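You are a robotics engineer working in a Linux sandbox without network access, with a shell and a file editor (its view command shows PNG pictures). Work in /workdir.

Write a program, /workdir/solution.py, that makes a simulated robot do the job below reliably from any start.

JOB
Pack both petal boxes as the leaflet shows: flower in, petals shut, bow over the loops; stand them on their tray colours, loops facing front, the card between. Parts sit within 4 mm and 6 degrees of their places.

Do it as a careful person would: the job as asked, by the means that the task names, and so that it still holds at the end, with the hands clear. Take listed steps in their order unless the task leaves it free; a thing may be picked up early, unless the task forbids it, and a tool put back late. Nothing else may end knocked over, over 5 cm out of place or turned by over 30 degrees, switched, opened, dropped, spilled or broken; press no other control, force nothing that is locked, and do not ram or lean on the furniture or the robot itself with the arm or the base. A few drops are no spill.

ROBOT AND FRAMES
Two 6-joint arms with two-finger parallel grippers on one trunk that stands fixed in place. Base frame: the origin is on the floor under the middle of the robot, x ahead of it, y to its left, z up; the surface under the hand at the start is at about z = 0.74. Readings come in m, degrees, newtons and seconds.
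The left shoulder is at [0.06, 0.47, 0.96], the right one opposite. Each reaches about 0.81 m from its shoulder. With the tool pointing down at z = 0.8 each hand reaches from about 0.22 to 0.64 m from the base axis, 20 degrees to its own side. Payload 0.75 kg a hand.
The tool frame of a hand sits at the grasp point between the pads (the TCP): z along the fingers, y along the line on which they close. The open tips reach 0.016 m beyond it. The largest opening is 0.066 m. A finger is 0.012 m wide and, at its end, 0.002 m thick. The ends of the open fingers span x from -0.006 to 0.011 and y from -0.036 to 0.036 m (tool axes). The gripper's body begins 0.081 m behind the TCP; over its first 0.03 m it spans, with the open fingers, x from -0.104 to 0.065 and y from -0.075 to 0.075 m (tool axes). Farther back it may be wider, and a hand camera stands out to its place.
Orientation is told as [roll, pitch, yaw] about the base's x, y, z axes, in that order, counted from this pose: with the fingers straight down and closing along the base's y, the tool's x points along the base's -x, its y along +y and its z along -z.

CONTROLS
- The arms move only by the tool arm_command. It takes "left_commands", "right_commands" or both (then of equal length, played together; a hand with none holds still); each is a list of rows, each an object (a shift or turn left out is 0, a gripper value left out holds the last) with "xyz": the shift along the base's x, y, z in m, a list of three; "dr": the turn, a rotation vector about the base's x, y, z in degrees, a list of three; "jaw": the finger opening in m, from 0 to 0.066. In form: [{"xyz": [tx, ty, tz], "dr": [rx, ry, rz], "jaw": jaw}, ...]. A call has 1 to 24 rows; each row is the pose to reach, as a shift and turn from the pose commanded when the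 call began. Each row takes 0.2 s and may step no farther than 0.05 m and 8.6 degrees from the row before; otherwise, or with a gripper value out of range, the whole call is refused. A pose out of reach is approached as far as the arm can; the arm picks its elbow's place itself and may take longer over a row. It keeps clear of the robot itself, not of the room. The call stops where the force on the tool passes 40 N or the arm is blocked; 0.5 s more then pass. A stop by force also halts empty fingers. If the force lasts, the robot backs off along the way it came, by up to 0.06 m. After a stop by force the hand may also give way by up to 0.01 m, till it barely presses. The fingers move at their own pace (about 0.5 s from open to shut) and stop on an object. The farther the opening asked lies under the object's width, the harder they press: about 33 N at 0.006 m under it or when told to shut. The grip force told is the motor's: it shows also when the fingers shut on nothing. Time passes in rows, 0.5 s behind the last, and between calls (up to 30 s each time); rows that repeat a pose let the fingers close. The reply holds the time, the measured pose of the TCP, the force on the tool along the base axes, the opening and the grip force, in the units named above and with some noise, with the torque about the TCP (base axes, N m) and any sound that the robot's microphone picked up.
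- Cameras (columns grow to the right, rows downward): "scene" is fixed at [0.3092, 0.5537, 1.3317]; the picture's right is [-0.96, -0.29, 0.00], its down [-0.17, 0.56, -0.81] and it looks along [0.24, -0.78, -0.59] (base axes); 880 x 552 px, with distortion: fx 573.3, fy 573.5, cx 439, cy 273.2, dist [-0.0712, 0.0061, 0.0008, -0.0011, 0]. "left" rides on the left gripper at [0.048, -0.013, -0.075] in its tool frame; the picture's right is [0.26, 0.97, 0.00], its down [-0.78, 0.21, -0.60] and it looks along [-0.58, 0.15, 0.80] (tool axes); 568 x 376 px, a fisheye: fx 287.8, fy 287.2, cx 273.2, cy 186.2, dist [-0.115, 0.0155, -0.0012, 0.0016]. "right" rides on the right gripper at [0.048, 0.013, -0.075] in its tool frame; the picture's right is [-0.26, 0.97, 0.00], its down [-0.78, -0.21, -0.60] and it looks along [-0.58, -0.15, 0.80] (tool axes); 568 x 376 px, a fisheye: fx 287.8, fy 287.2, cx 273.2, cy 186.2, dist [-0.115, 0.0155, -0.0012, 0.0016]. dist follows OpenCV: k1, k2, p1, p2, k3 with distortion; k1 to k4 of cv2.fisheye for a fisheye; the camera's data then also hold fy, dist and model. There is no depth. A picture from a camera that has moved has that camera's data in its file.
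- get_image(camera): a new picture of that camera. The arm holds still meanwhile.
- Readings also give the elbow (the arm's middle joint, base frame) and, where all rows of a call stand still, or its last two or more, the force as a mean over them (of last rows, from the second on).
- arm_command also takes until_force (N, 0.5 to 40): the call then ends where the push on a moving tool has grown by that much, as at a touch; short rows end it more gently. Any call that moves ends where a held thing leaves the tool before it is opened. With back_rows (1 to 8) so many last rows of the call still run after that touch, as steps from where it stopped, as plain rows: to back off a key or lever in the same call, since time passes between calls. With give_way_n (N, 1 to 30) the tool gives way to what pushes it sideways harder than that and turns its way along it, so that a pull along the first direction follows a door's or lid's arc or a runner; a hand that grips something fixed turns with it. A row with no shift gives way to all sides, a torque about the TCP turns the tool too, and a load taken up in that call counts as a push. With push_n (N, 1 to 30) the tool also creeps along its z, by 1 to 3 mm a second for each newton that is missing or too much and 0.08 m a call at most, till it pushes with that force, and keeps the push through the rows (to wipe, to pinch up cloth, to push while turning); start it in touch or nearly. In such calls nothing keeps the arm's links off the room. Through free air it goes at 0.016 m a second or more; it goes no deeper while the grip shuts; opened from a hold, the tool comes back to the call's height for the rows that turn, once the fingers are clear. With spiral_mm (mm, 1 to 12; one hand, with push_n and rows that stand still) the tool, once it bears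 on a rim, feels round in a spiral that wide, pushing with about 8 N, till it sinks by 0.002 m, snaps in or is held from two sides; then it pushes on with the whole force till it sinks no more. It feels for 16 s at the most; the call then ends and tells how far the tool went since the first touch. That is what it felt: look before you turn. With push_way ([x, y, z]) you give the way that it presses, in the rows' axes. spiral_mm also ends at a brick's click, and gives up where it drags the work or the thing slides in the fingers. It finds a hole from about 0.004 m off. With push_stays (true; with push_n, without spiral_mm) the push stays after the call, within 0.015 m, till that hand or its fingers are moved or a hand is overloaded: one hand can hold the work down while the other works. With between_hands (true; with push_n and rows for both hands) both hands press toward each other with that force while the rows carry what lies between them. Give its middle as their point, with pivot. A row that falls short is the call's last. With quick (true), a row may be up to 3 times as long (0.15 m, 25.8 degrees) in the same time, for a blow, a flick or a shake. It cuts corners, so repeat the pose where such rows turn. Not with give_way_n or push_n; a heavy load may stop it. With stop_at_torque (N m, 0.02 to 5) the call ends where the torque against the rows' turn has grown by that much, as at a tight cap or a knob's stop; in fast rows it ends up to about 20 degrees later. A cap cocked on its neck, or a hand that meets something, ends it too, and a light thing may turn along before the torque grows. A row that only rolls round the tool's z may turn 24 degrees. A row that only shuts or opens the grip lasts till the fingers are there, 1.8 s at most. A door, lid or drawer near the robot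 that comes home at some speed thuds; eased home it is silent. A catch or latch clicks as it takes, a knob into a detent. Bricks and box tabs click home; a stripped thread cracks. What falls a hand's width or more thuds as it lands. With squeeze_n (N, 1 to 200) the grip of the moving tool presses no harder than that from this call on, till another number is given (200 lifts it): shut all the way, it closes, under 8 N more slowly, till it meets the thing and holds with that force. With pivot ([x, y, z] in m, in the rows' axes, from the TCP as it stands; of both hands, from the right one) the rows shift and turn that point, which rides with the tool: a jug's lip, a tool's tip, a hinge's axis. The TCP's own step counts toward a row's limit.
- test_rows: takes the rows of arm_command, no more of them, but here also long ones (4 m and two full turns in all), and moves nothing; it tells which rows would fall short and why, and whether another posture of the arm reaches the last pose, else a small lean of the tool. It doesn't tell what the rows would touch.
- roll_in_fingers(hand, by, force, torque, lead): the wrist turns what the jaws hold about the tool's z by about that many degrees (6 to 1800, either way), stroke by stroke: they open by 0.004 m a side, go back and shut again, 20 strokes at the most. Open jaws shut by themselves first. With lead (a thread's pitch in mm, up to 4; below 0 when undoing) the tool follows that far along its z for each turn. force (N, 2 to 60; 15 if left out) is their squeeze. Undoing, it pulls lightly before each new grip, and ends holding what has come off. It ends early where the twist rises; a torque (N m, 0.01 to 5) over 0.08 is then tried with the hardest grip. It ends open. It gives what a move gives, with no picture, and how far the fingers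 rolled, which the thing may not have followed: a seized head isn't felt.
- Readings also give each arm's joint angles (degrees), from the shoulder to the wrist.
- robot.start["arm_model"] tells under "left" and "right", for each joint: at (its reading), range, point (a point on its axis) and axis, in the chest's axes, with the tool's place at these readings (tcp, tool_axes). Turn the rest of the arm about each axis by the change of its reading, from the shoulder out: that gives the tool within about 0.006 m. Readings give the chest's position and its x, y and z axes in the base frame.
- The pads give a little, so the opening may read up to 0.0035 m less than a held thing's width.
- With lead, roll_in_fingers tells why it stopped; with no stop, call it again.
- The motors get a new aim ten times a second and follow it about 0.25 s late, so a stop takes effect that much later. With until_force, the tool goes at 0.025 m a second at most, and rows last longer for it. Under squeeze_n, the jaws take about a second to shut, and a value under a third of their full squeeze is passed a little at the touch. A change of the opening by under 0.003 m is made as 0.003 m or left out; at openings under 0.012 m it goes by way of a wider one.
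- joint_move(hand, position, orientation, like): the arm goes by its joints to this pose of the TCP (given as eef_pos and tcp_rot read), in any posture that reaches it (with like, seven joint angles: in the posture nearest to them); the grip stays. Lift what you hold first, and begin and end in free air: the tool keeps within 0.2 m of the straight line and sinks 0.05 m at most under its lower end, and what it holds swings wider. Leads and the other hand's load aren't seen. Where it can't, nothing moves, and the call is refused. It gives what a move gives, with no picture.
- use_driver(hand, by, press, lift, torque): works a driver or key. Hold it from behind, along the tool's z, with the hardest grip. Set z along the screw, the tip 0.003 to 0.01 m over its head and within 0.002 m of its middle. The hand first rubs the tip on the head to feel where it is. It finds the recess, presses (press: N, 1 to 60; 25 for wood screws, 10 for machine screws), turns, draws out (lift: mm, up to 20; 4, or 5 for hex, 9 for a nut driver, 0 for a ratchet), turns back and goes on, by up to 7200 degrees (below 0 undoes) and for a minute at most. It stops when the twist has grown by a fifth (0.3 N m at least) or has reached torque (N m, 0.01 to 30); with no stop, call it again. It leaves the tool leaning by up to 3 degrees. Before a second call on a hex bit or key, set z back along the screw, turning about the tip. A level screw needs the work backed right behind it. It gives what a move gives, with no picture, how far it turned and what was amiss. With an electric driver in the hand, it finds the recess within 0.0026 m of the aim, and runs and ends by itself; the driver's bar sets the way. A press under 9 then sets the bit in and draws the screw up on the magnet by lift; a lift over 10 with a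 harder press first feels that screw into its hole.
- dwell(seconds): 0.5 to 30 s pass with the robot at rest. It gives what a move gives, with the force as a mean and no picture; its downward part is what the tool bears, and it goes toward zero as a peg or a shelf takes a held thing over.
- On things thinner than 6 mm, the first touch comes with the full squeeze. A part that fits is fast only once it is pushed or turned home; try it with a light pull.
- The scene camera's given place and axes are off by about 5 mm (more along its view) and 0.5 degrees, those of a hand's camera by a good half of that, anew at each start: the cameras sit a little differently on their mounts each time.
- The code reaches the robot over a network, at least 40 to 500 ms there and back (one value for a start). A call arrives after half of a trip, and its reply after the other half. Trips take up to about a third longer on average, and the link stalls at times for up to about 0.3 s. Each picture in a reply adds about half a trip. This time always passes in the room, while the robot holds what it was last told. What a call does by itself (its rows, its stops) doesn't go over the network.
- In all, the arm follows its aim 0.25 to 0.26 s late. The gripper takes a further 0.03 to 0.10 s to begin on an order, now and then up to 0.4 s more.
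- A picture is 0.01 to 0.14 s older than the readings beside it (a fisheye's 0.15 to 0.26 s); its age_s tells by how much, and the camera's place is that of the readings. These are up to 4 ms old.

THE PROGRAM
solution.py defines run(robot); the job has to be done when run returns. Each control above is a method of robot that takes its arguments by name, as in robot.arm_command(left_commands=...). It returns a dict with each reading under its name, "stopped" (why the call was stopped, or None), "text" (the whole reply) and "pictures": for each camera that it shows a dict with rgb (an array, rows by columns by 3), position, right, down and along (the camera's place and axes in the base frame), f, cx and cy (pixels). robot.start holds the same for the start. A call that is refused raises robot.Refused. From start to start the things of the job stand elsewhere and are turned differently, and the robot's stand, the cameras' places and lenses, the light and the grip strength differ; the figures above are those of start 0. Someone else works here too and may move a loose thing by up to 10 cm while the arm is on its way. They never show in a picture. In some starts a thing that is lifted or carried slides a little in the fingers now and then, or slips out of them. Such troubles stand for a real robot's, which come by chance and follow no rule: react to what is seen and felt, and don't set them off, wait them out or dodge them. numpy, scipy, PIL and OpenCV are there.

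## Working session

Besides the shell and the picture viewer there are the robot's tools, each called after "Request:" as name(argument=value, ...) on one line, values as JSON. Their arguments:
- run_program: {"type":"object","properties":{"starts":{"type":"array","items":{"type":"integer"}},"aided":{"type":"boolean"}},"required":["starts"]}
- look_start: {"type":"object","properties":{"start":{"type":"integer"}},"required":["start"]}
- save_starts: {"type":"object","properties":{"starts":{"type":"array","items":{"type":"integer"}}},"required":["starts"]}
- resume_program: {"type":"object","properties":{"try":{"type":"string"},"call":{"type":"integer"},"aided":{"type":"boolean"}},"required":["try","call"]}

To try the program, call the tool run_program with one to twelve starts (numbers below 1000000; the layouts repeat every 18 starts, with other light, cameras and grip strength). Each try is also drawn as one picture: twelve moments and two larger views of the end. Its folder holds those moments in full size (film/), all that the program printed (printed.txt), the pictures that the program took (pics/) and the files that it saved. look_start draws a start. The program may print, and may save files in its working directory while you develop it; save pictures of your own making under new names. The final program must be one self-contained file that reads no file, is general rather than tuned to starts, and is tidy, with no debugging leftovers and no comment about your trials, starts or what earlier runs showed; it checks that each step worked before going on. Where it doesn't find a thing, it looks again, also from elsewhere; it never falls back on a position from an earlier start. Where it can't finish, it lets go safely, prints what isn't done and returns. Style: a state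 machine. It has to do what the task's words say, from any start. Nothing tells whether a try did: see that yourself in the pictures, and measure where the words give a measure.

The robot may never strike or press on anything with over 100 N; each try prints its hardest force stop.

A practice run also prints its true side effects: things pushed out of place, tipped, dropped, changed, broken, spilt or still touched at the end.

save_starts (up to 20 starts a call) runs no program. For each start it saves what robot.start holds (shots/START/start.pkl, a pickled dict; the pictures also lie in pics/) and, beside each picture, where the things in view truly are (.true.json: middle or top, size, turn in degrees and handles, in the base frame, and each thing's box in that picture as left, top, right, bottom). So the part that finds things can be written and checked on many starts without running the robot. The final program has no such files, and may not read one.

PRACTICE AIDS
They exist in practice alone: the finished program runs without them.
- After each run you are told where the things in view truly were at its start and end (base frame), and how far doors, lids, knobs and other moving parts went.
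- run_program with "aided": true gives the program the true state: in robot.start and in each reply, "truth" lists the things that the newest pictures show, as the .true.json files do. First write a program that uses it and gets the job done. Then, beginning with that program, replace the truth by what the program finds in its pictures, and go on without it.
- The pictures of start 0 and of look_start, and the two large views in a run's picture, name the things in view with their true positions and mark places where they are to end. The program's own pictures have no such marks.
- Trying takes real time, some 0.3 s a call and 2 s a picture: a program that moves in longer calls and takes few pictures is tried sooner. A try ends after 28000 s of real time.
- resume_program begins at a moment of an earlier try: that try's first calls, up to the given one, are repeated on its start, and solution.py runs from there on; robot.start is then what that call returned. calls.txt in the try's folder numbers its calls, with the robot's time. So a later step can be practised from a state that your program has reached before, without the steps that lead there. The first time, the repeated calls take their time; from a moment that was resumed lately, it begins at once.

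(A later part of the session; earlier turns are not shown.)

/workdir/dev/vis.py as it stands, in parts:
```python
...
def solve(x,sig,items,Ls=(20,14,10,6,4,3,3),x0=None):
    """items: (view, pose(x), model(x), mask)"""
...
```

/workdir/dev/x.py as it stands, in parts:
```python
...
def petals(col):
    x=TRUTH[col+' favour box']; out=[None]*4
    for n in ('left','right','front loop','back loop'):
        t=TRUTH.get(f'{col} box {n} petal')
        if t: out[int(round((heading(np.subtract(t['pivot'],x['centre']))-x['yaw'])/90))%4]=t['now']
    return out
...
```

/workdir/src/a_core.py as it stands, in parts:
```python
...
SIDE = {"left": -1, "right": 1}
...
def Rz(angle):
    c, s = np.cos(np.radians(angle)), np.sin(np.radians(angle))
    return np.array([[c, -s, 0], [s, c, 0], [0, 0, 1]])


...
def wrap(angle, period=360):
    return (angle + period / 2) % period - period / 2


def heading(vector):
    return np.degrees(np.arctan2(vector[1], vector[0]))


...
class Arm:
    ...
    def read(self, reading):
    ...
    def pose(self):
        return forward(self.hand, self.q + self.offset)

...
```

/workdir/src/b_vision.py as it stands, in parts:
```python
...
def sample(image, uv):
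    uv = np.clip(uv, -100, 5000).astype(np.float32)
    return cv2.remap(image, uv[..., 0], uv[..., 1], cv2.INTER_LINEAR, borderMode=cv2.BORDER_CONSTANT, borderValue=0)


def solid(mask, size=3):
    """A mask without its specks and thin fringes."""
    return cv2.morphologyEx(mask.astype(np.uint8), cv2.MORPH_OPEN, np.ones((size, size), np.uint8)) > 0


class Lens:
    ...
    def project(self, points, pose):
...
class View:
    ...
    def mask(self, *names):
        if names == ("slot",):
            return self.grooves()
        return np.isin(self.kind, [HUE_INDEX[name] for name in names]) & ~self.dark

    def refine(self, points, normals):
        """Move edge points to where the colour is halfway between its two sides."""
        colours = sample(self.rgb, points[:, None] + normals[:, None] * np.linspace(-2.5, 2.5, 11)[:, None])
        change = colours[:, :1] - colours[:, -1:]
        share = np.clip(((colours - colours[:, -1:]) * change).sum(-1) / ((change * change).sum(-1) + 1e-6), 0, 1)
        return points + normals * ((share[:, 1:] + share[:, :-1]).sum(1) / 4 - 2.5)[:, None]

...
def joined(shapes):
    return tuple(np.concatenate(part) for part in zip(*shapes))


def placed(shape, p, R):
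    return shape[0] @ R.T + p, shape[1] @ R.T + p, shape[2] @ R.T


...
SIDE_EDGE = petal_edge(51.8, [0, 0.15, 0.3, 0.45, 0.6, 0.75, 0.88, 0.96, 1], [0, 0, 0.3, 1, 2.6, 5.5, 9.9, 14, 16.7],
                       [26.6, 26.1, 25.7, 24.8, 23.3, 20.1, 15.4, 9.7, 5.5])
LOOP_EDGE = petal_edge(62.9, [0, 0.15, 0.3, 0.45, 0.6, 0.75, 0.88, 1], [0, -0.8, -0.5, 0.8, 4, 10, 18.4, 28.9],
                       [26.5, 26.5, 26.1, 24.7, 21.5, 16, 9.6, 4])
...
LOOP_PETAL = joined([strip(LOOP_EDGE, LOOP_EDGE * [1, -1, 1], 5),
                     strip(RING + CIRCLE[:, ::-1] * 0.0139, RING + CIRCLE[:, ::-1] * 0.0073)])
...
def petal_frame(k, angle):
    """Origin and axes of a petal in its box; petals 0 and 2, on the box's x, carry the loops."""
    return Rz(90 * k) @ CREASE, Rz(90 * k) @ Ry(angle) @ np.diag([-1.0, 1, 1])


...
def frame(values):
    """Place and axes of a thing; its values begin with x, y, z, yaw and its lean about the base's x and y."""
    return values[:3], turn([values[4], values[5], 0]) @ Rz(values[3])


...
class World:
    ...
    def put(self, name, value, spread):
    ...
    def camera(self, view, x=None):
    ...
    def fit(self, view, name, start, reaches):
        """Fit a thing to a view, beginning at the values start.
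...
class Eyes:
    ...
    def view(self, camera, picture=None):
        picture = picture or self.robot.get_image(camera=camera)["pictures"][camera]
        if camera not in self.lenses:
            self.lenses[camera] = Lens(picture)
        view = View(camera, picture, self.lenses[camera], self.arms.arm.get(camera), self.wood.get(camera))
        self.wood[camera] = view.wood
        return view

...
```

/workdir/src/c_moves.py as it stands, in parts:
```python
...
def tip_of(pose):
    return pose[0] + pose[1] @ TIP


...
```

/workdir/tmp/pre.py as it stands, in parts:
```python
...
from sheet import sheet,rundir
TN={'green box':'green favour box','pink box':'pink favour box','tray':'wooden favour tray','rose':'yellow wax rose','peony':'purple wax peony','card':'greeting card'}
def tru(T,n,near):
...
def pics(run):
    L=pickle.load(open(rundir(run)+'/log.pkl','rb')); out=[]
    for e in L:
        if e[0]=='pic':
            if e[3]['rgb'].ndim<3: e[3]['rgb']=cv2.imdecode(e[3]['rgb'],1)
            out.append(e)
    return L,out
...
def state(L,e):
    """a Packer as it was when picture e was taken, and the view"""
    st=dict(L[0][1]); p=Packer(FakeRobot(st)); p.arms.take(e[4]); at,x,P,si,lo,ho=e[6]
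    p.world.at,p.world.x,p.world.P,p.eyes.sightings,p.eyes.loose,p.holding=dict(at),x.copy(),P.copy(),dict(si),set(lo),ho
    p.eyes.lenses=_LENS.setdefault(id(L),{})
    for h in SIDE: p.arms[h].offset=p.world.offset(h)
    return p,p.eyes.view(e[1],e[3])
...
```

View /workdir/tmp/s.png

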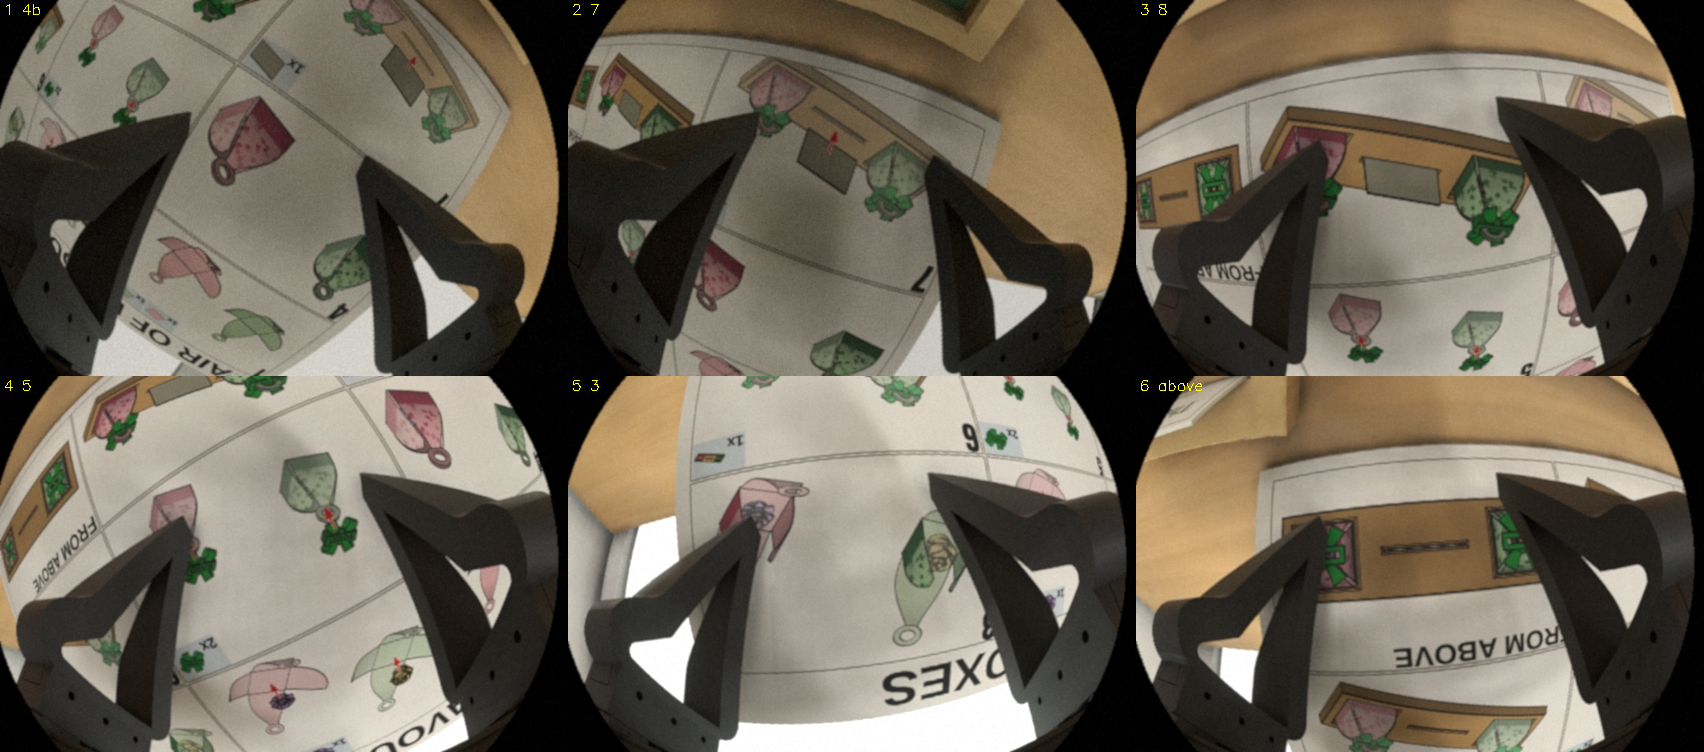

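```bash
cd /workdir && grep -v "^  c" runs/039_start9/notes.txt | cut -c1-330; python3 - <<'E'
exec(open('/workdir/tmp/pre.py').read())
L,P=pics('39')
last=None
for e in L:
    if e[0]=='move':
        r=e[1]
        print(e[4],'%.1f'%r['time_s'],e[2],[ (np.array(r[h+'_eef_pos'])*1e3).round(1).tolist() for h in SIDE], r['left_joint angles'],r['left_gripper_width'],r['left_wrist_force'])
E
```

```text
0 t 683 tray [0.326, -0.002] -90.0 ('g', -3.0, [-0.0, 5.3, -0.0, 5.8]) ('p', -176.0, [-0.0, 4.5, -0.0, 6.6])
     w [0.0532, 0.0536] ('l', array([ 0.21, -0.29,  0.4 ]), array([ 0.31, -0.61,  0.71]), array([ 0.69, -1.11,  1.1 ]), array([ 0.01, -0.05, -0.16,  0.  , -0.02, -3.49])) ('r', array([0.01, 0.1 , 0.32]), array([-0.24,  0.3 ,  0.54]), array([ 0.62, -0.2 ,  1.21]), array([-0.13, -0.1 , -0.09,  0.16,  0.19, -3.94]))
1 t 692 tray [0.326, -0.003] -90.0 ('g', -4.0, [-0.0, 5.0, -0.0, 4.8]) ('p', -176.0, [-0.0, 5.9, -0.0, 4.0])
     w [0.0527, 0.0532] ('l', array([ 1.54, -2.12,  2.17]), array([ 1.73, -2.13,  2.28]), array([ 1.67, -2.24,  2.51]), array([ 0.03, -0.17, -0.26, -0.1 , -0.16, -3.41])) ('r', array([ 1.52, -0.31,  1.94]), array([ 1.14, -0.81,  1.93]), array([1.77, 0.07, 1.89]), array([-0.21, -0.34,  0.22,  0.12, -0.43, -3.77]))
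2 t 700 tray [0.326, -0.003] -90.0 ('g', -4.0, [-0.0, 4.8, -0.0, 4.9]) ('p', -176.0, [-0.0, 5.9, -0.0, 3.9])
     w [0.0526, 0.0532] ('l', array([ 1.96, -2.55,  3.  ]), array([ 2.11, -1.94,  2.48]), array([ 2.05, -2.08,  2.72]), array([ 0.01, -0.3 , -0.06, -0.19, -0.45, -3.18])) ('r', array([ 0.64, -0.21,  2.75]), array([ 0.87, -0.31,  2.96]), array([1.86, 0.87, 3.21]), array([-0.19, -0.43,  0.07,  0.19, -0.28, -4.  ]))
3 t 709 tray [0.328, -0.003] -90.0 ('g', -4.0, [-0.0, 7.0, -0.0, 2.9]) ('p', -176.0, [-0.0, 7.7, -0.0, 2.5])
     w [0.0526, 0.0527] ('l', array([ 2.16, -2.26,  3.52]), array([ 3.03, -2.26,  3.6 ]), array([ 2.64, -2.13,  3.79]), array([-0.11, -0.34, -0.24, -0.01, -0.19, -4.  ])) ('r', array([1.33, 0.48, 3.87]), array([ 2.14, -0.02,  3.77]), array([2.32, 0.27, 3.98]), array([-0.16, -0.53,  0.1 , -0.13, -0.17, -3.48]))
4 t 719 tray [0.329, -0.003] -90.0 ('g', -4.0, [-0.0, 7.1, -0.0, 2.7]) ('p', -176.0, [-0.0, 9.3, -0.0, 2.3])
     w [0.0521, 0.0527] ('l', array([ 3.26, -2.66,  4.32]), array([ 3.34, -1.93,  4.39]), array([ 3.11, -2.66,  4.49]), array([-0.11, -0.46, -0.16, -0.01, -0.43, -3.91])) ('r', array([2.06, 1.17, 4.33]), array([2.56, 0.37, 4.51]), array([2.34, 0.27, 4.69]), array([-0.22, -0.62,  0.1 ,  0.03, -0.1 , -3.84]))
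5 t 728 tray [0.331, -0.003] -90.0 ('g', -2.0, [-0.0, 10.6, -0.0, 2.4]) ('p', -177.0, [-0.0, 10.4, -0.0, 2.3])
     w [0.0526, 0.0526] ('l', array([ 3.47, -3.48,  4.57]), array([ 4.27, -2.68,  4.49]), array([ 4.09, -2.87,  4.58]), array([-0.19, -0.44, -0.23, -0.02, -0.54, -3.79])) ('r', array([3.05, 1.46, 5.15]), array([3.76, 0.56, 5.53]), array([3.15, 1.26, 5.34]), array([-0.22, -0.65, -0.  ,  0.01, -0.26, -3.82]))
6 t 737 tray [0.332, -0.003] -90.0 ('g', -2.0, [-0.0, 7.7, -0.0, 2.3]) ('p', -179.0, [-0.0, 11.1, -0.0, 1.9])
     w [0.0526, 0.0528] ('l', array([ 3.86, -3.99,  4.77]), array([ 4.54, -3.07,  4.86]), array([ 3.05, -4.83,  5.18]), array([ 0.05, -0.58, -0.09, -0.02, -0.96, -3.76])) ('r', array([3.24, 1.37, 5.83]), array([3.76, 0.76, 5.73]), array([3.76, 0.97, 5.83]), array([-0.34, -0.65, -0.11,  0.1 , -0.08, -4.  ]))
7 t 746 tray [0.333, -0.002] -90.0 ('g', -2.0, [-0.0, 9.4, -0.0, 2.0]) ('p', -179.0, [-0.0, 10.0, -0.0, 2.2])
     w [0.0526, 0.0526] ('l', array([ 4.26, -3.6 ,  5.09]), array([ 4.86, -2.47,  5.07]), array([ 3.95, -3.28,  4.97]), array([-0.18, -0.56, -0.09,  0.07, -0.77, -3.84])) ('r', array([4.76, 1.85, 6.07]), array([5.08, 1.15, 6.08]), array([4.45, 2.05, 6.08]), array([-0.26, -0.7 , -0.07, -0.11, -0.49, -3.88]))
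8 t 754 tray [0.334, -0.002] -90.0 ('g', -1.0, [-0.0, 10.2, -0.0, 2.0]) ('p', -179.0, [-0.0, 10.6, -0.0, 2.1])
     w [0.0527, 0.0527] ('l', array([ 4.06, -3.38,  5.27]), array([ 4.47, -2.99,  5.29]), array([ 4.26, -3.27,  5.37]), array([-0.21, -0.57, -0.17,  0.07, -0.68, -4.07])) ('r', array([4.57, 1.95, 6.09]), array([4.87, 1.55, 5.98]), array([4.15, 2.05, 6.08]), array([-0.23, -0.73, -0.02, -0.11, -0.51, -3.76]))
== call 418 t 758 end
339 655.0 arm_command [[270.7, 440.7, 955.1], [334.2, -96.1, 866.3]] [4.7, -24.1, 0.0, 134.3, 3.7, 70.1, 3.8] 0.066 [1.8, -0.2, -0.2]
341 659.9 arm_command [[326.1, 88.6, 865.9], [333.8, -96.7, 864.8]] [53.7, 28.3, 0.0, 87.5, 3.8, 64.3, 49.4] 0.066 [0.9, -0.5, 3.2]
343 664.1 arm_command [[327.5, 89.5, 785.9], [331.3, -98.9, 782.9]] [53.5, 36.1, 0.0, 91.2, 4.1, 52.4, 49.0] 0.064 [0.2, -0.7, 2.5]
344 665.3 arm_command [[330.2, 87.0, 784.2], [332.9, -96.6, 781.7]] [53.5, 36.6, 0.0, 90.6, 3.9, 52.0, 49.5] 0.064 [-1.6, 1.0, 1.3]
345 666.5 arm_command [[328.2, 89.7, 783.1], [333.0, -96.5, 781.6]] [53.5, 36.6, 0.0, 90.9, 3.9, 52.4, 49.3] 0.064 [5.2, -6.2, -5.0]
346 667.9 arm_command [[328.5, 89.1, 784.6], [333.1, -96.3, 781.6]] [53.5, 36.4, 0.0, 91.0, 3.9, 52.3, 49.3] 0.064 [1.7, -2.2, -4.4]
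347 669.2 arm_command [[328.7, 88.8, 785.1], [333.2, -96.2, 781.3]] [53.5, 36.4, 0.0, 90.9, 3.9, 52.3, 49.3] 0.064 [1.5, -1.1, -2.9]
348 670.9 arm_command [[329.4, 88.0, 785.8], [332.8, -96.8, 782.0]] [53.5, 36.2, 0.0, 91.0, 3.8, 51.8, 49.3] 0.0538 [4.8, -5.2, -1.1]
349 673.0 arm_command [[328.9, 87.6, 786.2], [333.4, -95.9, 782.1]] [53.5, 36.2, 0.0, 91.1, 4.1, 51.8, 49.1] 0.0658 [1.7, -3.2, -3.1]
350 675.0 arm_command [[327.6, 89.5, 786.9], [331.4, -99.0, 782.6]] [53.5, 36.1, 0.0, 91.1, 3.9, 52.6, 48.9] 0.0658 [0.0, -0.6, -3.2]
351 676.6 arm_command [[327.8, 89.2, 787.3], [332.3, -97.4, 782.7]] [53.5, 36.1, 0.0, 91.0, 3.9, 52.6, 49.0] 0.0658 [0.4, 0.0, -2.9]
352 678.4 arm_command [[328.0, 88.9, 787.7], [332.3, -97.3, 783.0]] [53.6, 36.0, 0.0, 91.0, 3.9, 52.6, 49.1] 0.0532 [0.6, 0.3, 0.0]
353 680.0 arm_command [[328.1, 88.6, 788.0], [332.0, -97.1, 783.2]] [53.6, 36.0, 0.0, 90.9, 3.9, 52.6, 46.8] 0.0532 [1.1, -1.8, -0.6]
356 683.0 arm_command [[328.5, 88.1, 788.4], [332.9, -97.6, 783.9]] [53.6, 36.0, 0.0, 90.9, 3.9, 52.5, 45.5] 0.066 [2.4, -2.3, -2.2]
359 685.4 arm_command [[328.5, 87.7, 788.8], [332.9, -97.1, 784.3]] [53.6, 35.9, 0.0, 90.9, 3.9, 52.4, 48.8] 0.066 [0.6, 0.3, -2.9]
360 686.7 arm_command [[328.7, 87.5, 789.1], [333.0, -97.2, 784.6]] [53.6, 35.9, 0.0, 90.9, 3.9, 52.5, 48.8] 0.066 [-0.2, -0.1, -2.7]
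361 688.6 arm_command [[329.4, 87.1, 789.5], [333.8, -97.7, 784.6]] [53.5, 35.9, 0.0, 90.9, 4.0, 52.3, 49.2] 0.0527 [1.1, 0.1, 0.3]
362 690.0 arm_command [[329.6, 87.1, 789.6], [333.4, -98.2, 784.6]] [53.5, 35.9, 0.0, 90.9, 4.0, 52.3, 46.5] 0.0527 [-0.7, -1.2, 0.0]
363 691.6 arm_command [[329.5, 87.0, 789.8], [334.0, -97.3, 784.5]] [53.6, 35.8, 0.0, 90.8, 3.8, 52.3, 45.6] 0.0658 [0.0, -0.2, -2.5]
366 694.1 arm_command [[329.7, 86.8, 790.0], [333.5, -97.6, 785.0]] [53.6, 35.8, 0.0, 90.8, 3.8, 52.3, 49.0] 0.0658 [2.8, -3.4, -0.6]
367 695.4 arm_command [[329.7, 86.8, 790.1], [333.6, -97.5, 785.1]] [53.6, 35.8, 0.0, 90.8, 3.8, 52.3, 49.0] 0.0658 [1.4, -2.1, -0.6]
368 697.3 arm_command [[329.8, 86.7, 790.3], [332.9, -97.6, 785.4]] [53.6, 35.8, 0.0, 90.8, 3.8, 52.3, 49.1] 0.0526 [0.5, 0.8, -0.2]
369 698.9 arm_command [[330.0, 87.3, 789.8], [333.1, -97.7, 785.6]] [53.5, 35.7, 0.0, 91.0, 4.0, 52.1, 46.2] 0.0527 [-0.3, -0.7, -0.1]
370 700.3 arm_command [[329.9, 87.2, 790.0], [334.1, -96.5, 785.8]] [53.6, 35.7, 0.0, 91.0, 3.7, 52.2, 45.8] 0.0658 [0.3, 0.3, -0.7]
373 702.8 arm_command [[329.9, 87.0, 790.3], [333.7, -97.2, 786.1]] [53.6, 35.7, 0.0, 90.9, 3.7, 52.2, 48.8] 0.0658 [2.1, -2.0, -1.5]
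374 704.0 arm_command [[329.9, 86.9, 790.5], [333.7, -97.2, 786.3]] [53.6, 35.7, 0.0, 90.9, 3.7, 52.2, 48.9] 0.0658 [-1.6, 1.8, -0.9]
375 705.9 arm_command [[330.0, 87.0, 790.8], [333.6, -96.9, 786.5]] [53.6, 35.7, 0.0, 90.9, 3.8, 52.3, 49.2] 0.0526 [-1.1, 1.3, -0.6]
376 707.4 arm_command [[330.9, 87.0, 790.9], [334.4, -97.4, 786.4]] [53.4, 35.7, 0.0, 90.9, 3.9, 52.1, 46.4] 0.0526 [-1.8, 2.1, 0.1]
377 708.9 arm_command [[330.5, 87.1, 791.1], [334.6, -97.1, 786.6]] [53.4, 35.7, 0.0, 90.9, 3.9, 52.3, 44.9] 0.0656 [-0.9, 1.0, -1.4]
380 711.4 arm_command [[330.7, 86.7, 791.4], [334.0, -95.9, 786.8]] [53.4, 35.6, 0.0, 90.8, 3.9, 52.3, 49.0] 0.0656 [-0.4, -0.6, -0.7]
381 712.7 arm_command [[330.9, 86.7, 791.5], [334.3, -96.0, 786.8]] [53.5, 35.6, 0.0, 90.8, 3.9, 52.3, 49.0] 0.0656 [-0.6, 0.4, -1.5]
382 714.8 arm_command [[331.1, 86.6, 791.6], [334.3, -96.2, 786.9]] [53.5, 35.6, 0.0, 90.8, 3.7, 52.2, 49.3] 0.0521 [1.5, -2.3, 0.8]
383 716.4 arm_command [[331.2, 87.3, 791.7], [334.8, -97.0, 787.1]] [53.3, 35.6, 0.0, 90.8, 3.9, 52.3, 46.4] 0.0523 [2.2, -2.1, 0.5]
386 719.0 arm_command [[331.0, 86.6, 791.8], [334.6, -97.1, 787.3]] [53.5, 35.6, 0.0, 90.9, 3.9, 52.2, 45.1] 0.066 [0.2, -0.9, -1.3]
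389 721.5 arm_command [[331.3, 86.1, 791.9], [334.8, -96.8, 787.6]] [53.5, 35.6, 0.0, 90.9, 3.9, 52.0, 49.1] 0.066 [2.8, -3.8, -0.9]
390 722.8 arm_command [[331.3, 85.8, 791.8], [335.1, -96.6, 787.7]] [53.5, 35.6, 0.0, 90.9, 3.9, 51.9, 49.1] 0.066 [1.6, -1.6, -0.6]
391 724.9 arm_command [[331.4, 85.8, 791.9], [335.3, -95.9, 787.7]] [53.4, 35.5, 0.0, 90.9, 3.9, 51.9, 49.1] 0.0526 [0.7, 0.0, 0.5]
392 726.4 arm_command [[332.2, 86.6, 791.8], [336.0, -96.8, 788.1]] [53.3, 35.5, 0.0, 90.9, 3.8, 51.9, 46.7] 0.0526 [2.7, -0.2, 0.9]
393 727.9 arm_command [[332.0, 86.4, 791.9], [335.4, -96.1, 787.9]] [53.3, 35.5, 0.0, 90.9, 3.9, 51.9, 45.1] 0.0656 [-1.6, 2.2, -1.1]
396 730.4 arm_command [[331.6, 85.7, 792.0], [335.3, -95.9, 788.1]] [53.5, 35.5, 0.0, 90.9, 3.8, 51.9, 49.1] 0.0656 [-0.3, 1.5, -0.8]
397 731.6 arm_command [[331.7, 85.5, 792.1], [335.4, -95.8, 788.2]] [53.5, 35.5, 0.0, 90.9, 3.8, 51.9, 49.1] 0.0656 [1.9, -1.5, -0.5]
398 733.7 arm_command [[331.8, 85.3, 792.1], [335.5, -96.0, 788.4]] [53.5, 35.5, 0.0, 90.9, 3.9, 51.8, 49.1] 0.0526 [1.7, -1.2, 0.0]
399 735.2 arm_command [[332.5, 86.2, 792.2], [336.0, -96.6, 788.3]] [53.3, 35.5, 0.0, 90.9, 4.1, 51.8, 46.2] 0.0527 [-0.2, 1.1, 1.5]
400 736.6 arm_command [[331.0, 84.5, 792.5], [336.0, -96.4, 788.4]] [53.6, 35.5, 0.0, 90.9, 3.9, 51.6, 45.3] 0.0658 [1.8, -3.0, -0.3]
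403 739.1 arm_command [[331.1, 85.2, 792.3], [336.8, -95.5, 788.7]] [53.6, 35.5, 0.0, 90.9, 3.8, 51.8, 49.2] 0.0658 [-0.9, 0.2, 0.9]
404 740.4 arm_command [[331.1, 85.1, 792.4], [336.8, -95.5, 788.7]] [53.6, 35.5, 0.0, 90.9, 3.8, 51.8, 49.2] 0.0658 [1.0, -0.5, -0.2]
405 742.7 arm_command [[332.2, 85.7, 792.4], [337.0, -95.5, 788.6]] [53.4, 35.5, 0.0, 90.9, 3.9, 51.8, 49.1] 0.0526 [2.0, -1.2, 0.9]
406 744.1 arm_command [[332.8, 86.8, 792.4], [337.3, -96.2, 788.6]] [53.3, 35.5, 0.0, 91.0, 3.9, 51.8, 46.5] 0.0526 [1.2, -0.5, 0.9]
407 745.6 arm_command [[331.9, 86.0, 792.3], [336.7, -95.3, 788.6]] [53.4, 35.4, 0.0, 91.0, 4.0, 51.8, 45.2] 0.0655 [0.6, 1.0, -0.6]
410 748.0 arm_command [[331.5, 85.7, 792.4], [336.6, -95.2, 788.6]] [53.5, 35.4, 0.0, 90.9, 3.8, 51.9, 48.9] 0.0655 [-0.7, 1.5, -1.0]
411 749.3 arm_command [[331.5, 85.5, 792.5], [336.5, -95.2, 788.6]] [53.5, 35.4, 0.0, 90.9, 3.9, 51.8, 48.9] 0.0655 [-1.1, 1.0, -0.4]
412 751.2 arm_command [[332.0, 85.9, 792.6], [336.8, -95.4, 788.6]] [53.4, 35.4, 0.0, 90.9, 3.9, 51.8, 48.9] 0.0527 [-0.1, 0.0, -0.3]
413 752.7 arm_command [[332.4, 86.3, 792.6], [337.1, -95.8, 788.5]] [53.4, 35.4, 0.0, 90.9, 3.8, 51.9, 46.5] 0.0529 [-0.5, 2.5, 1.0]
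414 754.2 arm_command [[332.2, 86.0, 792.7], [336.4, -95.3, 788.6]] [53.4, 35.4, 0.0, 90.9, 3.9, 51.9, 45.0] 0.0659 [-1.2, 2.0, -0.4]
417 756.8 arm_command [[332.0, 85.3, 792.9], [336.4, -95.1, 788.7]] [53.5, 35.4, 0.0, 90.9, 3.8, 51.8, 49.1] 0.0659 [-0.2, 0.7, 0.1]
418 758.1 arm_command [[331.9, 85.1, 793.0], [336.3, -95.1, 788.8]] [53.5, 35.4, 0.0, 90.9, 3.9, 51.8, 49.1] 0.0659 [0.7, -1.9, -0.4]
```

```bash
cd /workdir && cat > tmp/g1.py <<'E'
exec(open('/workdir/tmp/pre.py').read())
L,P=pics('39')
def tp(T,col):
    x=T[col+' favour box']; out=[None]*4
    for n in ('left','right','front loop','back loop'):
        t=T.get(f'{col} box {n} petal')
        if t: out[int(round((heading(np.subtract(t['pivot'],x['centre']))-x['yaw'])/90))%4]=t['now']
    return out
for i,e in enumerate(P): print(i,e[1],e[2],tp(e[5],'green' if e[1]=='left' else 'pink'),end=' | ')
ims=[]
for i in (2,4,5,16,17,13):
    e=P[i]; im=e[3]['rgb'][...,::-1][40:330,120:440]; ims.append(cv2.resize(im,None,fx=1.7,fy=1.7,interpolation=cv2.INTER_CUBIC))
cv2.imwrite('tmp/s.png',np.vstack([np.hstack(ims[:3]),np.hstack(ims[3:])]))
E
python3 tmp/g1.py
```

```text
0 right c340 look [-0.0, 5.9, -0.0, 5.5] | 1 left c342 look [-0.0, 6.1, -0.0, 6.0] | 2 left c354 main [-0.0, -0.0, -0.0, -0.0] | 3 right c355 main [-0.0, -0.0, -0.0, -0.0] | 4 left c357 main [-0.0, 5.3, -0.0, 5.8] | 5 right c358 main [-0.0, 4.5, -0.0, 6.6] | 6 left c364 main [-0.0, 5.0, -0.0, 4.8] | 7 right c365 main [-0.0, 5.9, -0.0, 4.0] | 8 left c371 main [-0.0, 4.8, -0.0, 4.9] | 9 right c372 main [-0.0, 5.9, -0.0, 3.9] | 10 left c378 main [-0.0, 7.0, -0.0, 2.9] | 11 right c379 main [-0.0, 7.7, -0.0, 2.5] | 12 left c384 main [-0.0, -0.0, -0.0, -0.0] | 13 right c385 main [-0.0, -0.0, -0.0, -0.0] | 14 left c387 main [-0.0, 7.1, -0.0, 2.7] | 15 right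 c388 main [-0.0, 9.3, -0.0, 2.3] | 16 left c394 main [-0.0, 10.7, -0.0, 2.3] | 17 right c395 main [-0.0, 10.4, -0.0, 2.3] | 18 left c401 main [-0.0, 7.7, -0.0, 2.2] | 19 right c402 main [-0.0, 11.1, -0.0, 1.9] | 20 left c408 main [-0.0, 9.5, -0.0, 1.9] | 21 right c409 main [-0.0, 10.0, -0.0, 2.2] | 22 left c415 main [-0.0, 10.4, -0.0, 1.9] | 23 right c416 main [-0.0, 10.6, -0.0, 2.1] | 
```

View /workdir/tmp/s.png

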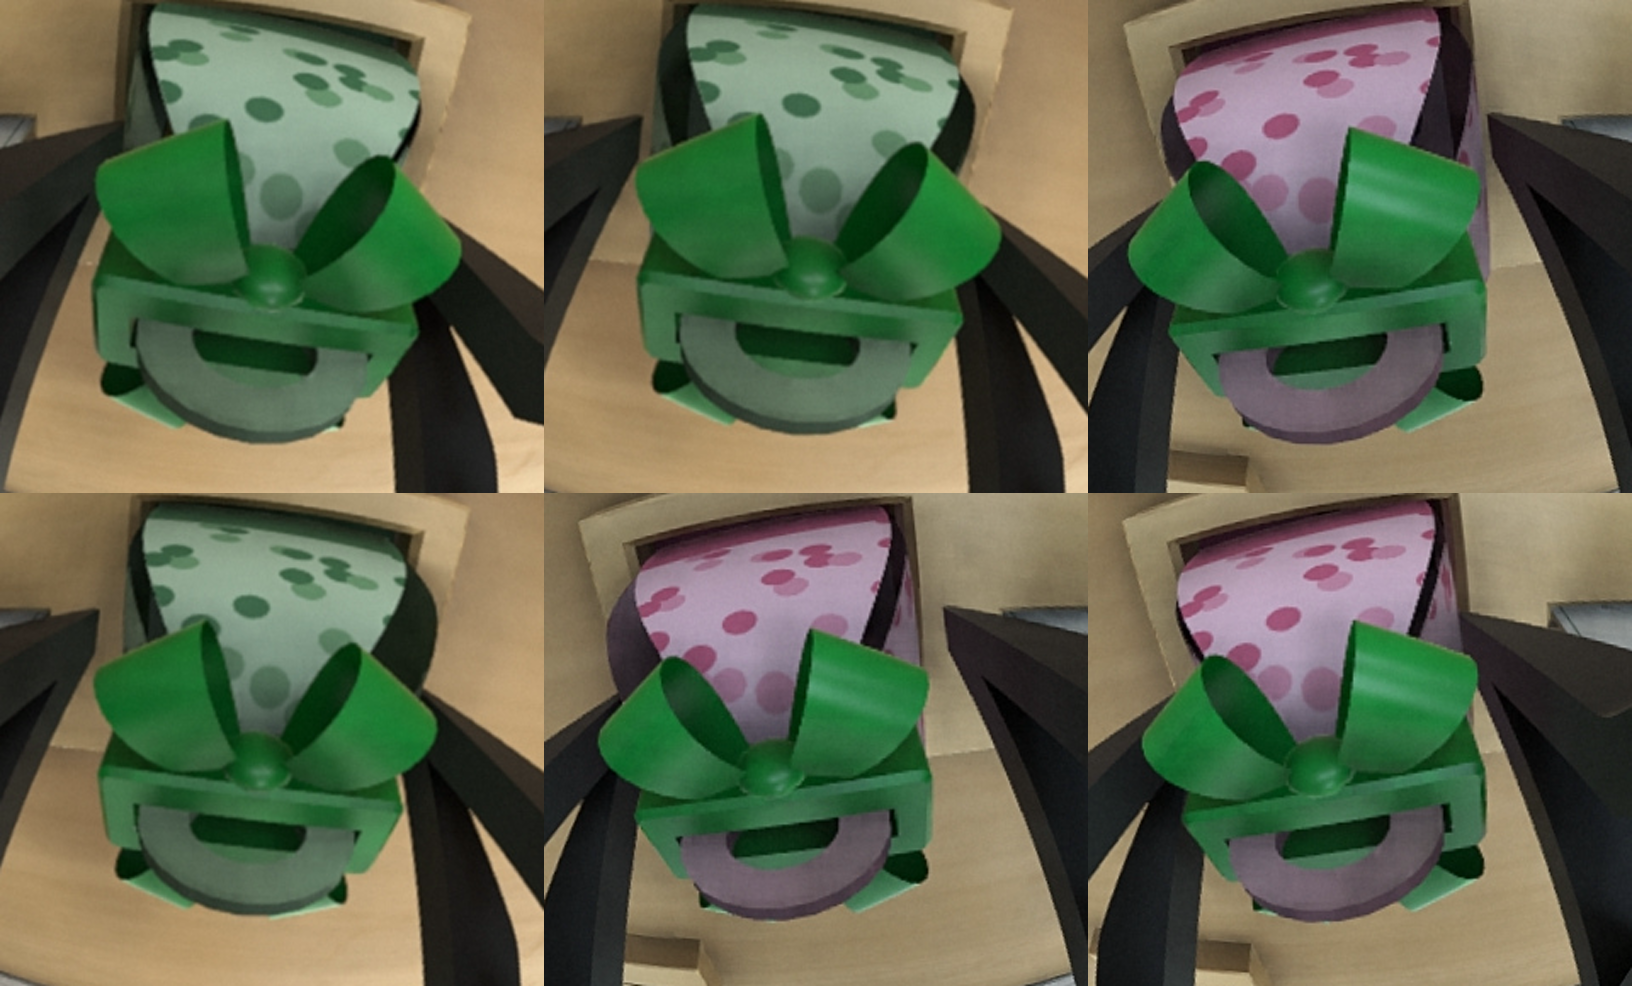

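```bash
cd /workdir && cat > tmp/g2.py <<'E'
exec(open('/workdir/tmp/pre.py').read())
import sys
L,P=pics(sys.argv[1])
def tp(T,col):
    x=T[col+' favour box']; out=[None]*4
    for n in ('left','right','front loop','back loop'):
        t=T.get(f'{col} box {n} petal')
        if t: out[int(round((heading(np.subtract(t['pivot'],x['centre']))-x['yaw'])/90))%4]=t['now']
    return out
_bs=box_shape
def box_shape(angles): return joined([placed(LOOP_PETAL,*petal_frame(k,angles[k])) for k in (0,2)])
def dense(edge,lo,hi,n=40):
    z=np.linspace(lo,hi,n); return np.c_[CubicSpline(edge[:,2],edge[:,0])(z),CubicSpline(edge[:,2],edge[:,1])(z),z]
ims=[];maps=[]
for i in range(2,len(P)):
    e=P[i]; p,v=state(L,e); col='green' if e[1]=='left' else 'pink'; n=col+' box'; w=p.world
    hp=p.arms[e[1]].pose; val=w[n]; val[:2]=tip_of(hp)[:2]; val[6:]=[0,5,0,5]
    val[3]=val[3]+wrap(heading(hp[1][:,0])-val[3],180)*.5
    w.put(n,val,[.003,.003,.002,3,.5,.5,.1,1,.1,1])
    dark=v.dark; m=v.mask(col); v.mask0=v.mask; v.dark=np.zeros_like(dark); v.mask=lambda *a:(m if a==(col,) else v.mask0(*a)&~dark)
    f=w.fit(v,n,val,(24,16,10,6,4,3,3)); x=f.x[w.at[n]]; pose=w.camera(v,f.x); bp,bR=frame(x)
    near=np.sign((pose[0]-bp)@bR[:,0]); bow=cv2.dilate(solid(v.mask('bow'),4).astype(np.uint8),np.ones((7,7),np.uint8)).astype(np.float32)
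    A=np.arange(-4,20,.1); res=[]; mp=[]
    for k in (1,3):
        E=dense(SIDE_EDGE,.008,.042)*[1,-near*(1 if k==1 else -1),1]
        uv=np.array([v.lens.project(bp+(o+E@a.T)@bR.T,pose) for o,a in (petal_frame(k,t) for t in A)])
        t=np.gradient(uv,axis=1); nn=t[...,::-1]*[1,-1]; nn/=np.linalg.norm(nn,axis=-1,keepdims=True); nn*=np.sign((nn*np.gradient(uv,axis=0)).sum(-1,keepdims=True))
        li=v.light.astype(np.float32); ok=sample(bow,uv)<.01
        rise=np.clip(sample(li,uv+1.2*nn)-sample(li,uv-1.2*nn),-.6,.6)*ok
        s=rise.sum(1)/np.maximum(ok.sum(1),10); res.append((A[s.argmax()],s.max())); mp.append(np.clip((sample(li,uv).T+2.6)*85,0,255)*ok.T)
    T=tp(e[5],col); print(i,e[1][0],'fit %.2f'%f.fitting,np.r_[(x[:3]-val[:3])*1e3,x[3]-val[3],x[4:6]],'true',T[1],T[3],'est %.1f (%.2f) %.1f (%.2f)'%(*res[0],*res[1]),'err %.1f %.1f'%(res[0][0]-T[1],res[1][0]-T[3]))
    m2=np.hstack(mp).astype(np.uint8); m2=cv2.cvtColor(cv2.resize(m2,None,fx=1,fy=2),cv2.COLOR_GRAY2BGR)
    for j,k in enumerate((1,3)): c=int(j*240+(T[k]+4)*10); m2[:8,c]=(0,0,255); m2[-8:,c]=(0,0,255)
    maps.append(m2)
while len(maps)%3: maps.append(maps[0]*0)
cv2.imwrite('tmp/s.png',np.vstack([np.hstack(maps[i:i+3]) for i in range(0,len(maps),3)]))
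E
python3 tmp/g2.py 39
```

```text
2 l fit 0.46 [0.13 0.39 1.22 0.66 0.   0.01] true -0.0 -0.0 est 0.1 (0.18) 6.3 (0.18) err 0.1 6.3
3 r fit 0.54 [ 1.54 -0.8   0.64 -0.98  0.12  0.05] true -0.0 -0.0 est 8.8 (0.23) 0.2 (0.13) err 8.8 0.2
4 l fit 0.52 [-0.1   0.08  0.88  1.64 -0.02 -0.03] true 5.3 5.8 est 5.7 (0.36) 5.4 (0.24) err 0.4 -0.4
5 r fit 0.57 [ 0.6   0.41  0.94 -0.19 -0.07 -0.  ] true 4.5 6.6 est 5.6 (0.51) 4.7 (0.32) err 1.1 -1.9
6 l fit 0.60 [-0.6   0.21  0.95  1.38 -0.02 -0.07] true 5.0 4.8 est 5.4 (0.36) 4.7 (0.14) err 0.4 -0.1
7 r fit 0.56 [-0.13 -1.32  0.64 -1.76  0.1  -0.02] true 5.9 4.0 est 7.8 (0.32) 5.9 (0.32) err 1.9 1.9
8 l fit 0.58 [-0.76  0.38  0.84  1.66 -0.08 -0.1 ] true 4.8 4.9 est 5.2 (0.35) 4.8 (0.14) err 0.4 -0.1
9 r fit 0.49 [ 0.15 -1.63  0.68 -1.55  0.1  -0.01] true 5.9 3.9 est 3.6 (0.35) 5.9 (0.32) err -2.3 2.0
10 l fit 0.60 [-0.1  -0.    0.93  1.71 -0.   -0.03] true 7.0 2.9 est 7.4 (0.38) 2.2 (0.19) err 0.4 -0.7
11 r fit 0.52 [ 0.41 -0.4   0.96 -0.38  0.03 -0.08] true 7.7 2.5 est 1.7 (0.40) 7.4 (0.32) err -6.0 4.9
12 l fit 0.57 [ 0.55  0.2   0.7   0.7  -0.01  0.05] true -0.0 -0.0 est 0.7 (0.23) 5.8 (0.14) err 0.7 5.8
13 r fit 0.53 [ 1.64 -0.2   0.91 -0.99  0.    0.05] true -0.0 -0.0 est 6.6 (0.34) 0.3 (0.16) err 6.6 0.3
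14 l fit 0.61 [ 1.08  0.85  0.97  1.25 -0.05 -0.03] true 7.1 2.7 est 7.7 (0.37) 2.1 (0.27) err 0.6 -0.6
15 r fit 0.47 [ 1.25 -0.02  0.92 -0.56 -0.    0.  ] true 9.3 2.3 est 1.5 (0.54) 9.3 (0.31) err -7.8 7.0
16 l fit 0.66 [ 1.48  0.13  0.98  2.55 -0.15 -0.02] true 10.7 2.3 est 11.1 (0.42) 1.5 (0.30) err 0.4 -0.8
17 r fit 0.47 [ 2.11 -0.31  1.04 -1.07 -0.01  0.05] true 10.4 2.3 est 1.3 (0.56) 10.6 (0.26) err -9.1 8.3
18 l fit 0.60 [ 3.18  1.48  1.14  2.58 -0.12  0.05] true 7.7 2.2 est 8.1 (0.37) 1.6 (0.19) err 0.4 -0.6
19 r fit 0.46 [ 3.01  0.1   1.01 -2.42  0.06  0.04] true 11.1 1.9 est 1.1 (0.56) 11.2 (0.25) err -10.0 9.3
20 l fit 0.24 [ 2.05  0.09  0.26  1.25 -0.09  0.05] true 9.5 1.9 est 9.1 (0.29) 2.9 (0.35) err -0.4 1.0
21 r fit 0.31 [ 0.15 -0.23  0.96 -2.93  0.11 -0.03] true 10.0 2.2 est 2.4 (0.42) 3.6 (0.16) err -7.6 1.4
22 l fit 0.21 [ 2.37 -0.4   0.61  1.02 -0.06  0.07] true 10.4 1.9 est 9.5 (0.28) 2.5 (0.32) err -0.9 0.6
23 r fit 0.29 [ 0.48  0.01  1.3  -1.74  0.08 -0.01] true 10.6 2.1 est 2.8 (0.44) 1.8 (0.16) err -7.8 -0.3
```

View /workdir/tmp/s.png

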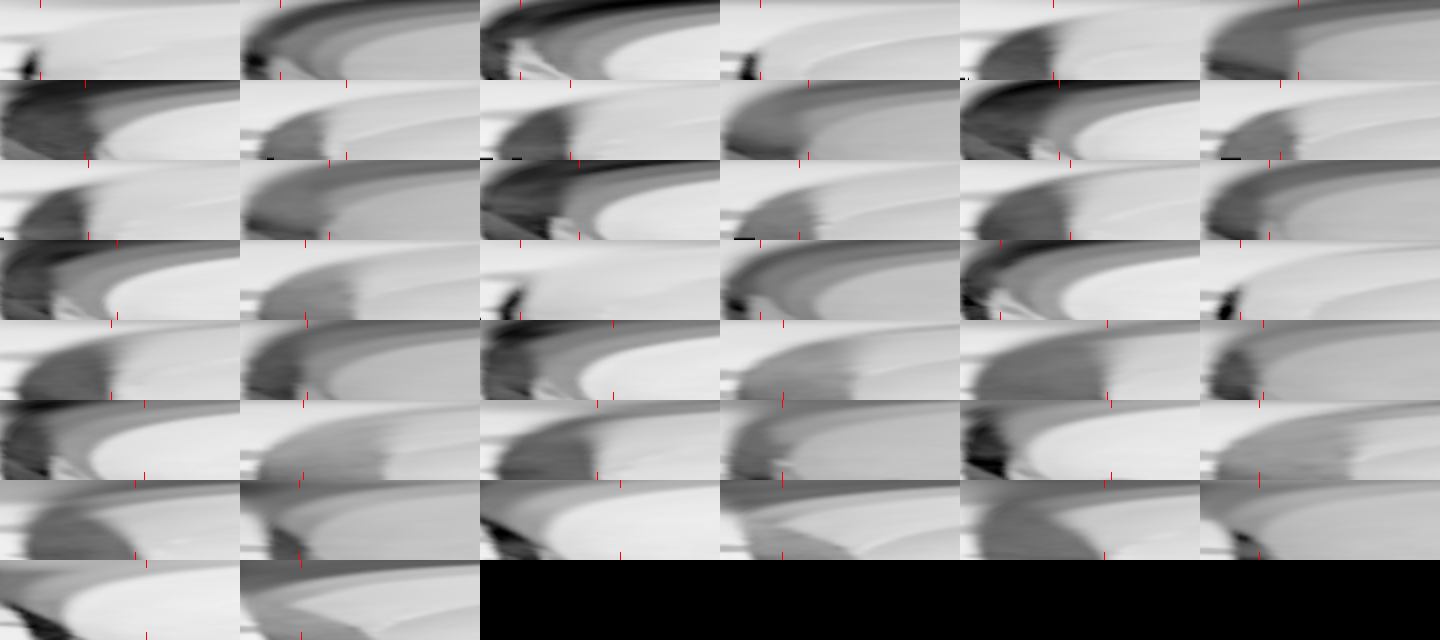

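```bash
cd /workdir && cat > tmp/g3.py <<'E'
exec(open('/workdir/tmp/pre.py').read())
import sys
L,P=pics(sys.argv[1])
def tp(T,col,yaw):
    x=T[col+' favour box']; out=[None]*4
    for n in ('left','right','front loop','back loop'):
        t=T.get(f'{col} box {n} petal')
        if t: out[int(round((heading(np.subtract(t['pivot'],x['centre']))-yaw)/90))%4]=t['now']
    return out
def stretch(edge, low, high, count):
    return CubicSpline(edge[:, 2], edge)(np.linspace(low, high, count))
def brightening(view, uv, normals):
    light=view.light.astype(np.float32)
    return sample(light, uv + 1.2 * normals) - sample(light, uv - 1.2 * normals)
def side_angles(view, pose, box, dbg=None):
    p, R = frame(box)
    near = 0 if (pose[0] - p) @ R[:, 0] > 0 else 2
    covered = cv2.dilate(solid(view.mask("bow"), 4).astype(np.float32), np.ones((7, 7), np.uint8))
    def edge(profile, k, angle, beside):
        origin, axes = petal_frame(k, angle)
        return origin + (profile * [1, 1 if (beside - k) % 4 == 1 else -1, 1]) @ axes.T
    rims = [edge(stretch(LOOP_EDGE, 0.018, 0.048, 31), near, 0, k) for k in (1, 3)]
    points, tangents = np.vstack(rims), np.vstack([np.gradient(rim, axis=0) for rim in rims])
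    spread, z = np.array([0.0015, 0.0015, 0.001, 1.5]), np.zeros(4)
    def place(z): return p + R @ (z * spread)[:3], R @ Rz(z[3] * spread[3])
    def seen(points, z):
        at, axes = place(z); return view.lens.project(at + points @ axes.T, pose)
    for reach in (20, 12, 6, 3, 3):
        uv = seen(points, z); t = seen(points + tangents, z) - uv
        n = t[:, ::-1] * [1, -1] / np.linalg.norm(t, axis=1, keepdims=True)
        n *= np.sign(((uv - seen(points * [1, 0, 1], z)) * n).sum(1))[:, None]
        k = np.arange(-reach, reach + .1, .5)
        line = uv[:, None] + n[:, None] * k[:, None]
        lin=view.rgb.sum(-1)
        fall = (sample(lin, line - 1.5 * n[:, None]) - sample(lin, line + 1.5 * n[:, None])) * (sample(covered, line) < 0.01) *(brightening(view,line,n[:,None])<-.3)
        good = fall.max(1) > 60
        found = view.refine(uv + n * k[fall.argmax(1)][:, None], n)
        def misses(z): return ((seen(points, z) - found) * n).sum(1)[good]
        for _ in range(3):
            r = misses(z); J = np.transpose([(misses(z + 1e-3 * e) - r) / 1e-3 for e in np.eye(4)])
            w = 1 / (4*(max(reach / 5, 0.5) ** 2 + r * r))
            z = z - np.linalg.solve((J.T * w) @ J + np.eye(4), (J.T * w) @ r + z)
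    support=(np.abs(r)<1).sum()
    trials, out = np.arange(-1.5, 20, 0.1), []
    for k in (1, 3):
        uv = seen(np.array([edge(stretch(SIDE_EDGE, 0.023, 0.041, 19), k, a, near) for a in trials]), z)
        t = np.gradient(uv, axis=1); n = t[..., ::-1] * [1, -1] / np.linalg.norm(t, axis=-1, keepdims=True)
        n *= np.sign((n * np.gradient(uv, axis=0)).sum(-1, keepdims=True))
        free = sample(covered, uv) < 0.01
        rise = (np.clip(brightening(view, uv, n), -.5, .5) * free).sum(1) / np.maximum(free.sum(1), 8)
        peaks=[i for i in range(len(rise)) if rise[i]==rise[max(0,i-10):i+11].max() and rise[i]>max(.07,.4*rise.max())]
        i=peaks[0] if peaks else len(rise)-1
        j=slice(max(0,i-10),i+11); w=np.maximum(rise[j]-.6*rise[i],0)+1e-9
        out.append(((trials[j]*w).sum()/w.sum(),rise[i],np.sign((pose[0]-p)@R[:,1])*(2-k)))
        if dbg is not None: dbg.append(rise)
    return out,z*spread*[1e3,1e3,1e3,1],support
rng=np.random.default_rng(0)
for i in range(2,len(P)):
    e=P[i]; p,v=state(L,e); col='green' if e[1]=='left' else 'pink'; n=col+' box'; w=p.world
    hp=p.arms[e[1]].pose; val=w[n]; val[:2]=tip_of(hp)[:2]; val[6:]=[0,5,0,5]
    val[3]=val[3]+wrap(heading(hp[1][:,0])-val[3],180)*.5
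    T=tp(e[5],col,val[3]); pose=w.camera(v); o,z,s=side_angles(v,pose,val)
    E=[]
    for _ in range(6):
        v2=val.copy(); v2[:4]+=rng.normal(size=4)*[.0012,.001,.001,1.5]; E.append([x[0] for x in side_angles(v,pose,v2)[0]])
    print(i,e[1][0],s,z,'true',T[1],T[3],*['| %s %.1f (%.2f) err %+.1f'%('in ' if x[2]>0 else 'out',x[0],x[1],x[0]-t) for x,t in zip(o,(T[1],T[3]))],np.std(E,0))
E
python3 tmp/g3.py 39
```

```text
2 l 45 [ 0.64 -0.16  2.18 -0.4 ] true -0.0 -0.0 | out 0.7 (0.32) err +0.7 | in  -0.9 (0.39) err -0.9 [1.28 0.04]
3 r 45 [ 1.65 -0.09  1.63  0.75] true -0.0 -0.0 | in  -1.0 (0.44) err -1.0 | out 0.2 (0.31) err +0.2 [0.04 0.03]
4 l 54 [ 0.21 -0.15  1.79  1.51] true 5.3 5.8 | out 5.1 (0.50) err -0.2 | in  5.4 (0.43) err -0.4 [0.11 0.08]
5 r 56 [ 1.29  0.12  1.39 -0.86] true 6.6 4.5 | in  6.1 (0.50) err -0.5 | out 4.3 (0.50) err -0.2 [0.22 0.09]
6 l 54 [-0.5  -0.09  1.81  1.1 ] true 5.0 4.8 | out 4.6 (0.50) err -0.4 | in  4.5 (0.34) err -0.3 [0.38 0.06]
7 r 58 [-0.45 -0.92  1.49 -0.81] true 4.0 5.9 | in  3.2 (0.47) err -0.8 | out 5.6 (0.50) err -0.3 [0.06 1.37]
8 l 54 [-0.68 -0.04  1.63  1.12] true 4.8 4.9 | out 4.4 (0.50) err -0.4 | in  4.5 (0.33) err -0.4 [0.53 0.09]
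9 r 56 [-0.06 -1.35  1.51 -0.69] true 3.9 5.9 | in  3.1 (0.50) err -0.8 | out 5.9 (0.50) err -0.0 [0.12 0.04]
10 l 57 [ 0.2  -0.21  1.77  1.65] true 7.0 2.9 | out 6.7 (0.50) err -0.3 | in  2.0 (0.44) err -0.9 [0.19 0.04]
11 r 58 [ 0.95 -0.6   1.38 -0.63] true 2.5 7.7 | in  1.5 (0.50) err -1.0 | out 7.6 (0.50) err -0.1 [0.11 0.12]
12 l 49 [ 0.88 -0.18  1.7  -0.25] true -0.0 -0.0 | out 0.8 (0.34) err +0.8 | in  -0.9 (0.40) err -0.9 [0.11 0.03]
13 r 53 [ 2.15 -0.2   1.64 -0.77] true -0.0 -0.0 | in  -0.9 (0.50) err -0.9 | out 0.3 (0.32) err +0.3 [0.03 0.1 ]
14 l 56 [1.51 1.   1.82 1.18] true 7.1 2.7 | out 6.8 (0.50) err -0.3 | in  2.0 (0.49) err -0.7 [0.69 0.11]
15 r 59 [ 1.98 -0.35  1.38 -1.09] true 2.3 9.3 | in  1.4 (0.50) err -0.9 | out 9.4 (0.46) err +0.1 [0.03 0.07]
16 l 57 [2.6  0.27 1.68 2.97] true 10.7 2.3 | out 10.9 (0.50) err +0.2 | in  1.5 (0.50) err -0.8 [0.44 0.29]
17 r 59 [ 2.97 -0.81  1.61 -1.48] true 2.3 10.4 | in  1.2 (0.50) err -1.1 | out 10.6 (0.45) err +0.2 [0.05 0.1 ]
18 l 57 [4.3  1.84 2.13 2.18] true 7.7 2.2 | out 7.6 (0.50) err -0.1 | in  1.3 (0.34) err -0.9 [0.67 0.87]
19 r 60 [ 4.18 -0.45  1.54 -3.04] true 1.9 11.1 | in  0.8 (0.50) err -1.1 | out 11.3 (0.44) err +0.2 [0.22 0.19]
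20 l 48 [4.97 0.62 1.83 2.18] true 9.5 1.9 | out 9.7 (0.50) err +0.2 | in  1.0 (0.50) err -0.9 [0.31 0.21]
21 r 60 [ 4.24 -0.86  1.75 -2.75] true 2.2 10.0 | in  1.2 (0.50) err -1.0 | out 10.3 (0.48) err +0.3 [0.95 0.71]
22 l 27 [ 5.01 -0.87  2.19  0.85] true 10.4 1.9 | out 10.9 (0.50) err +0.5 | in  0.8 (0.45) err -1.1 [0.54 1.5 ]
23 r 49 [ 5.58 -0.61  1.69 -2.71] true 2.1 10.6 | in  1.3 (0.50) err -0.8 | out 10.9 (0.46) err +0.3 [0.15 0.1 ]
```

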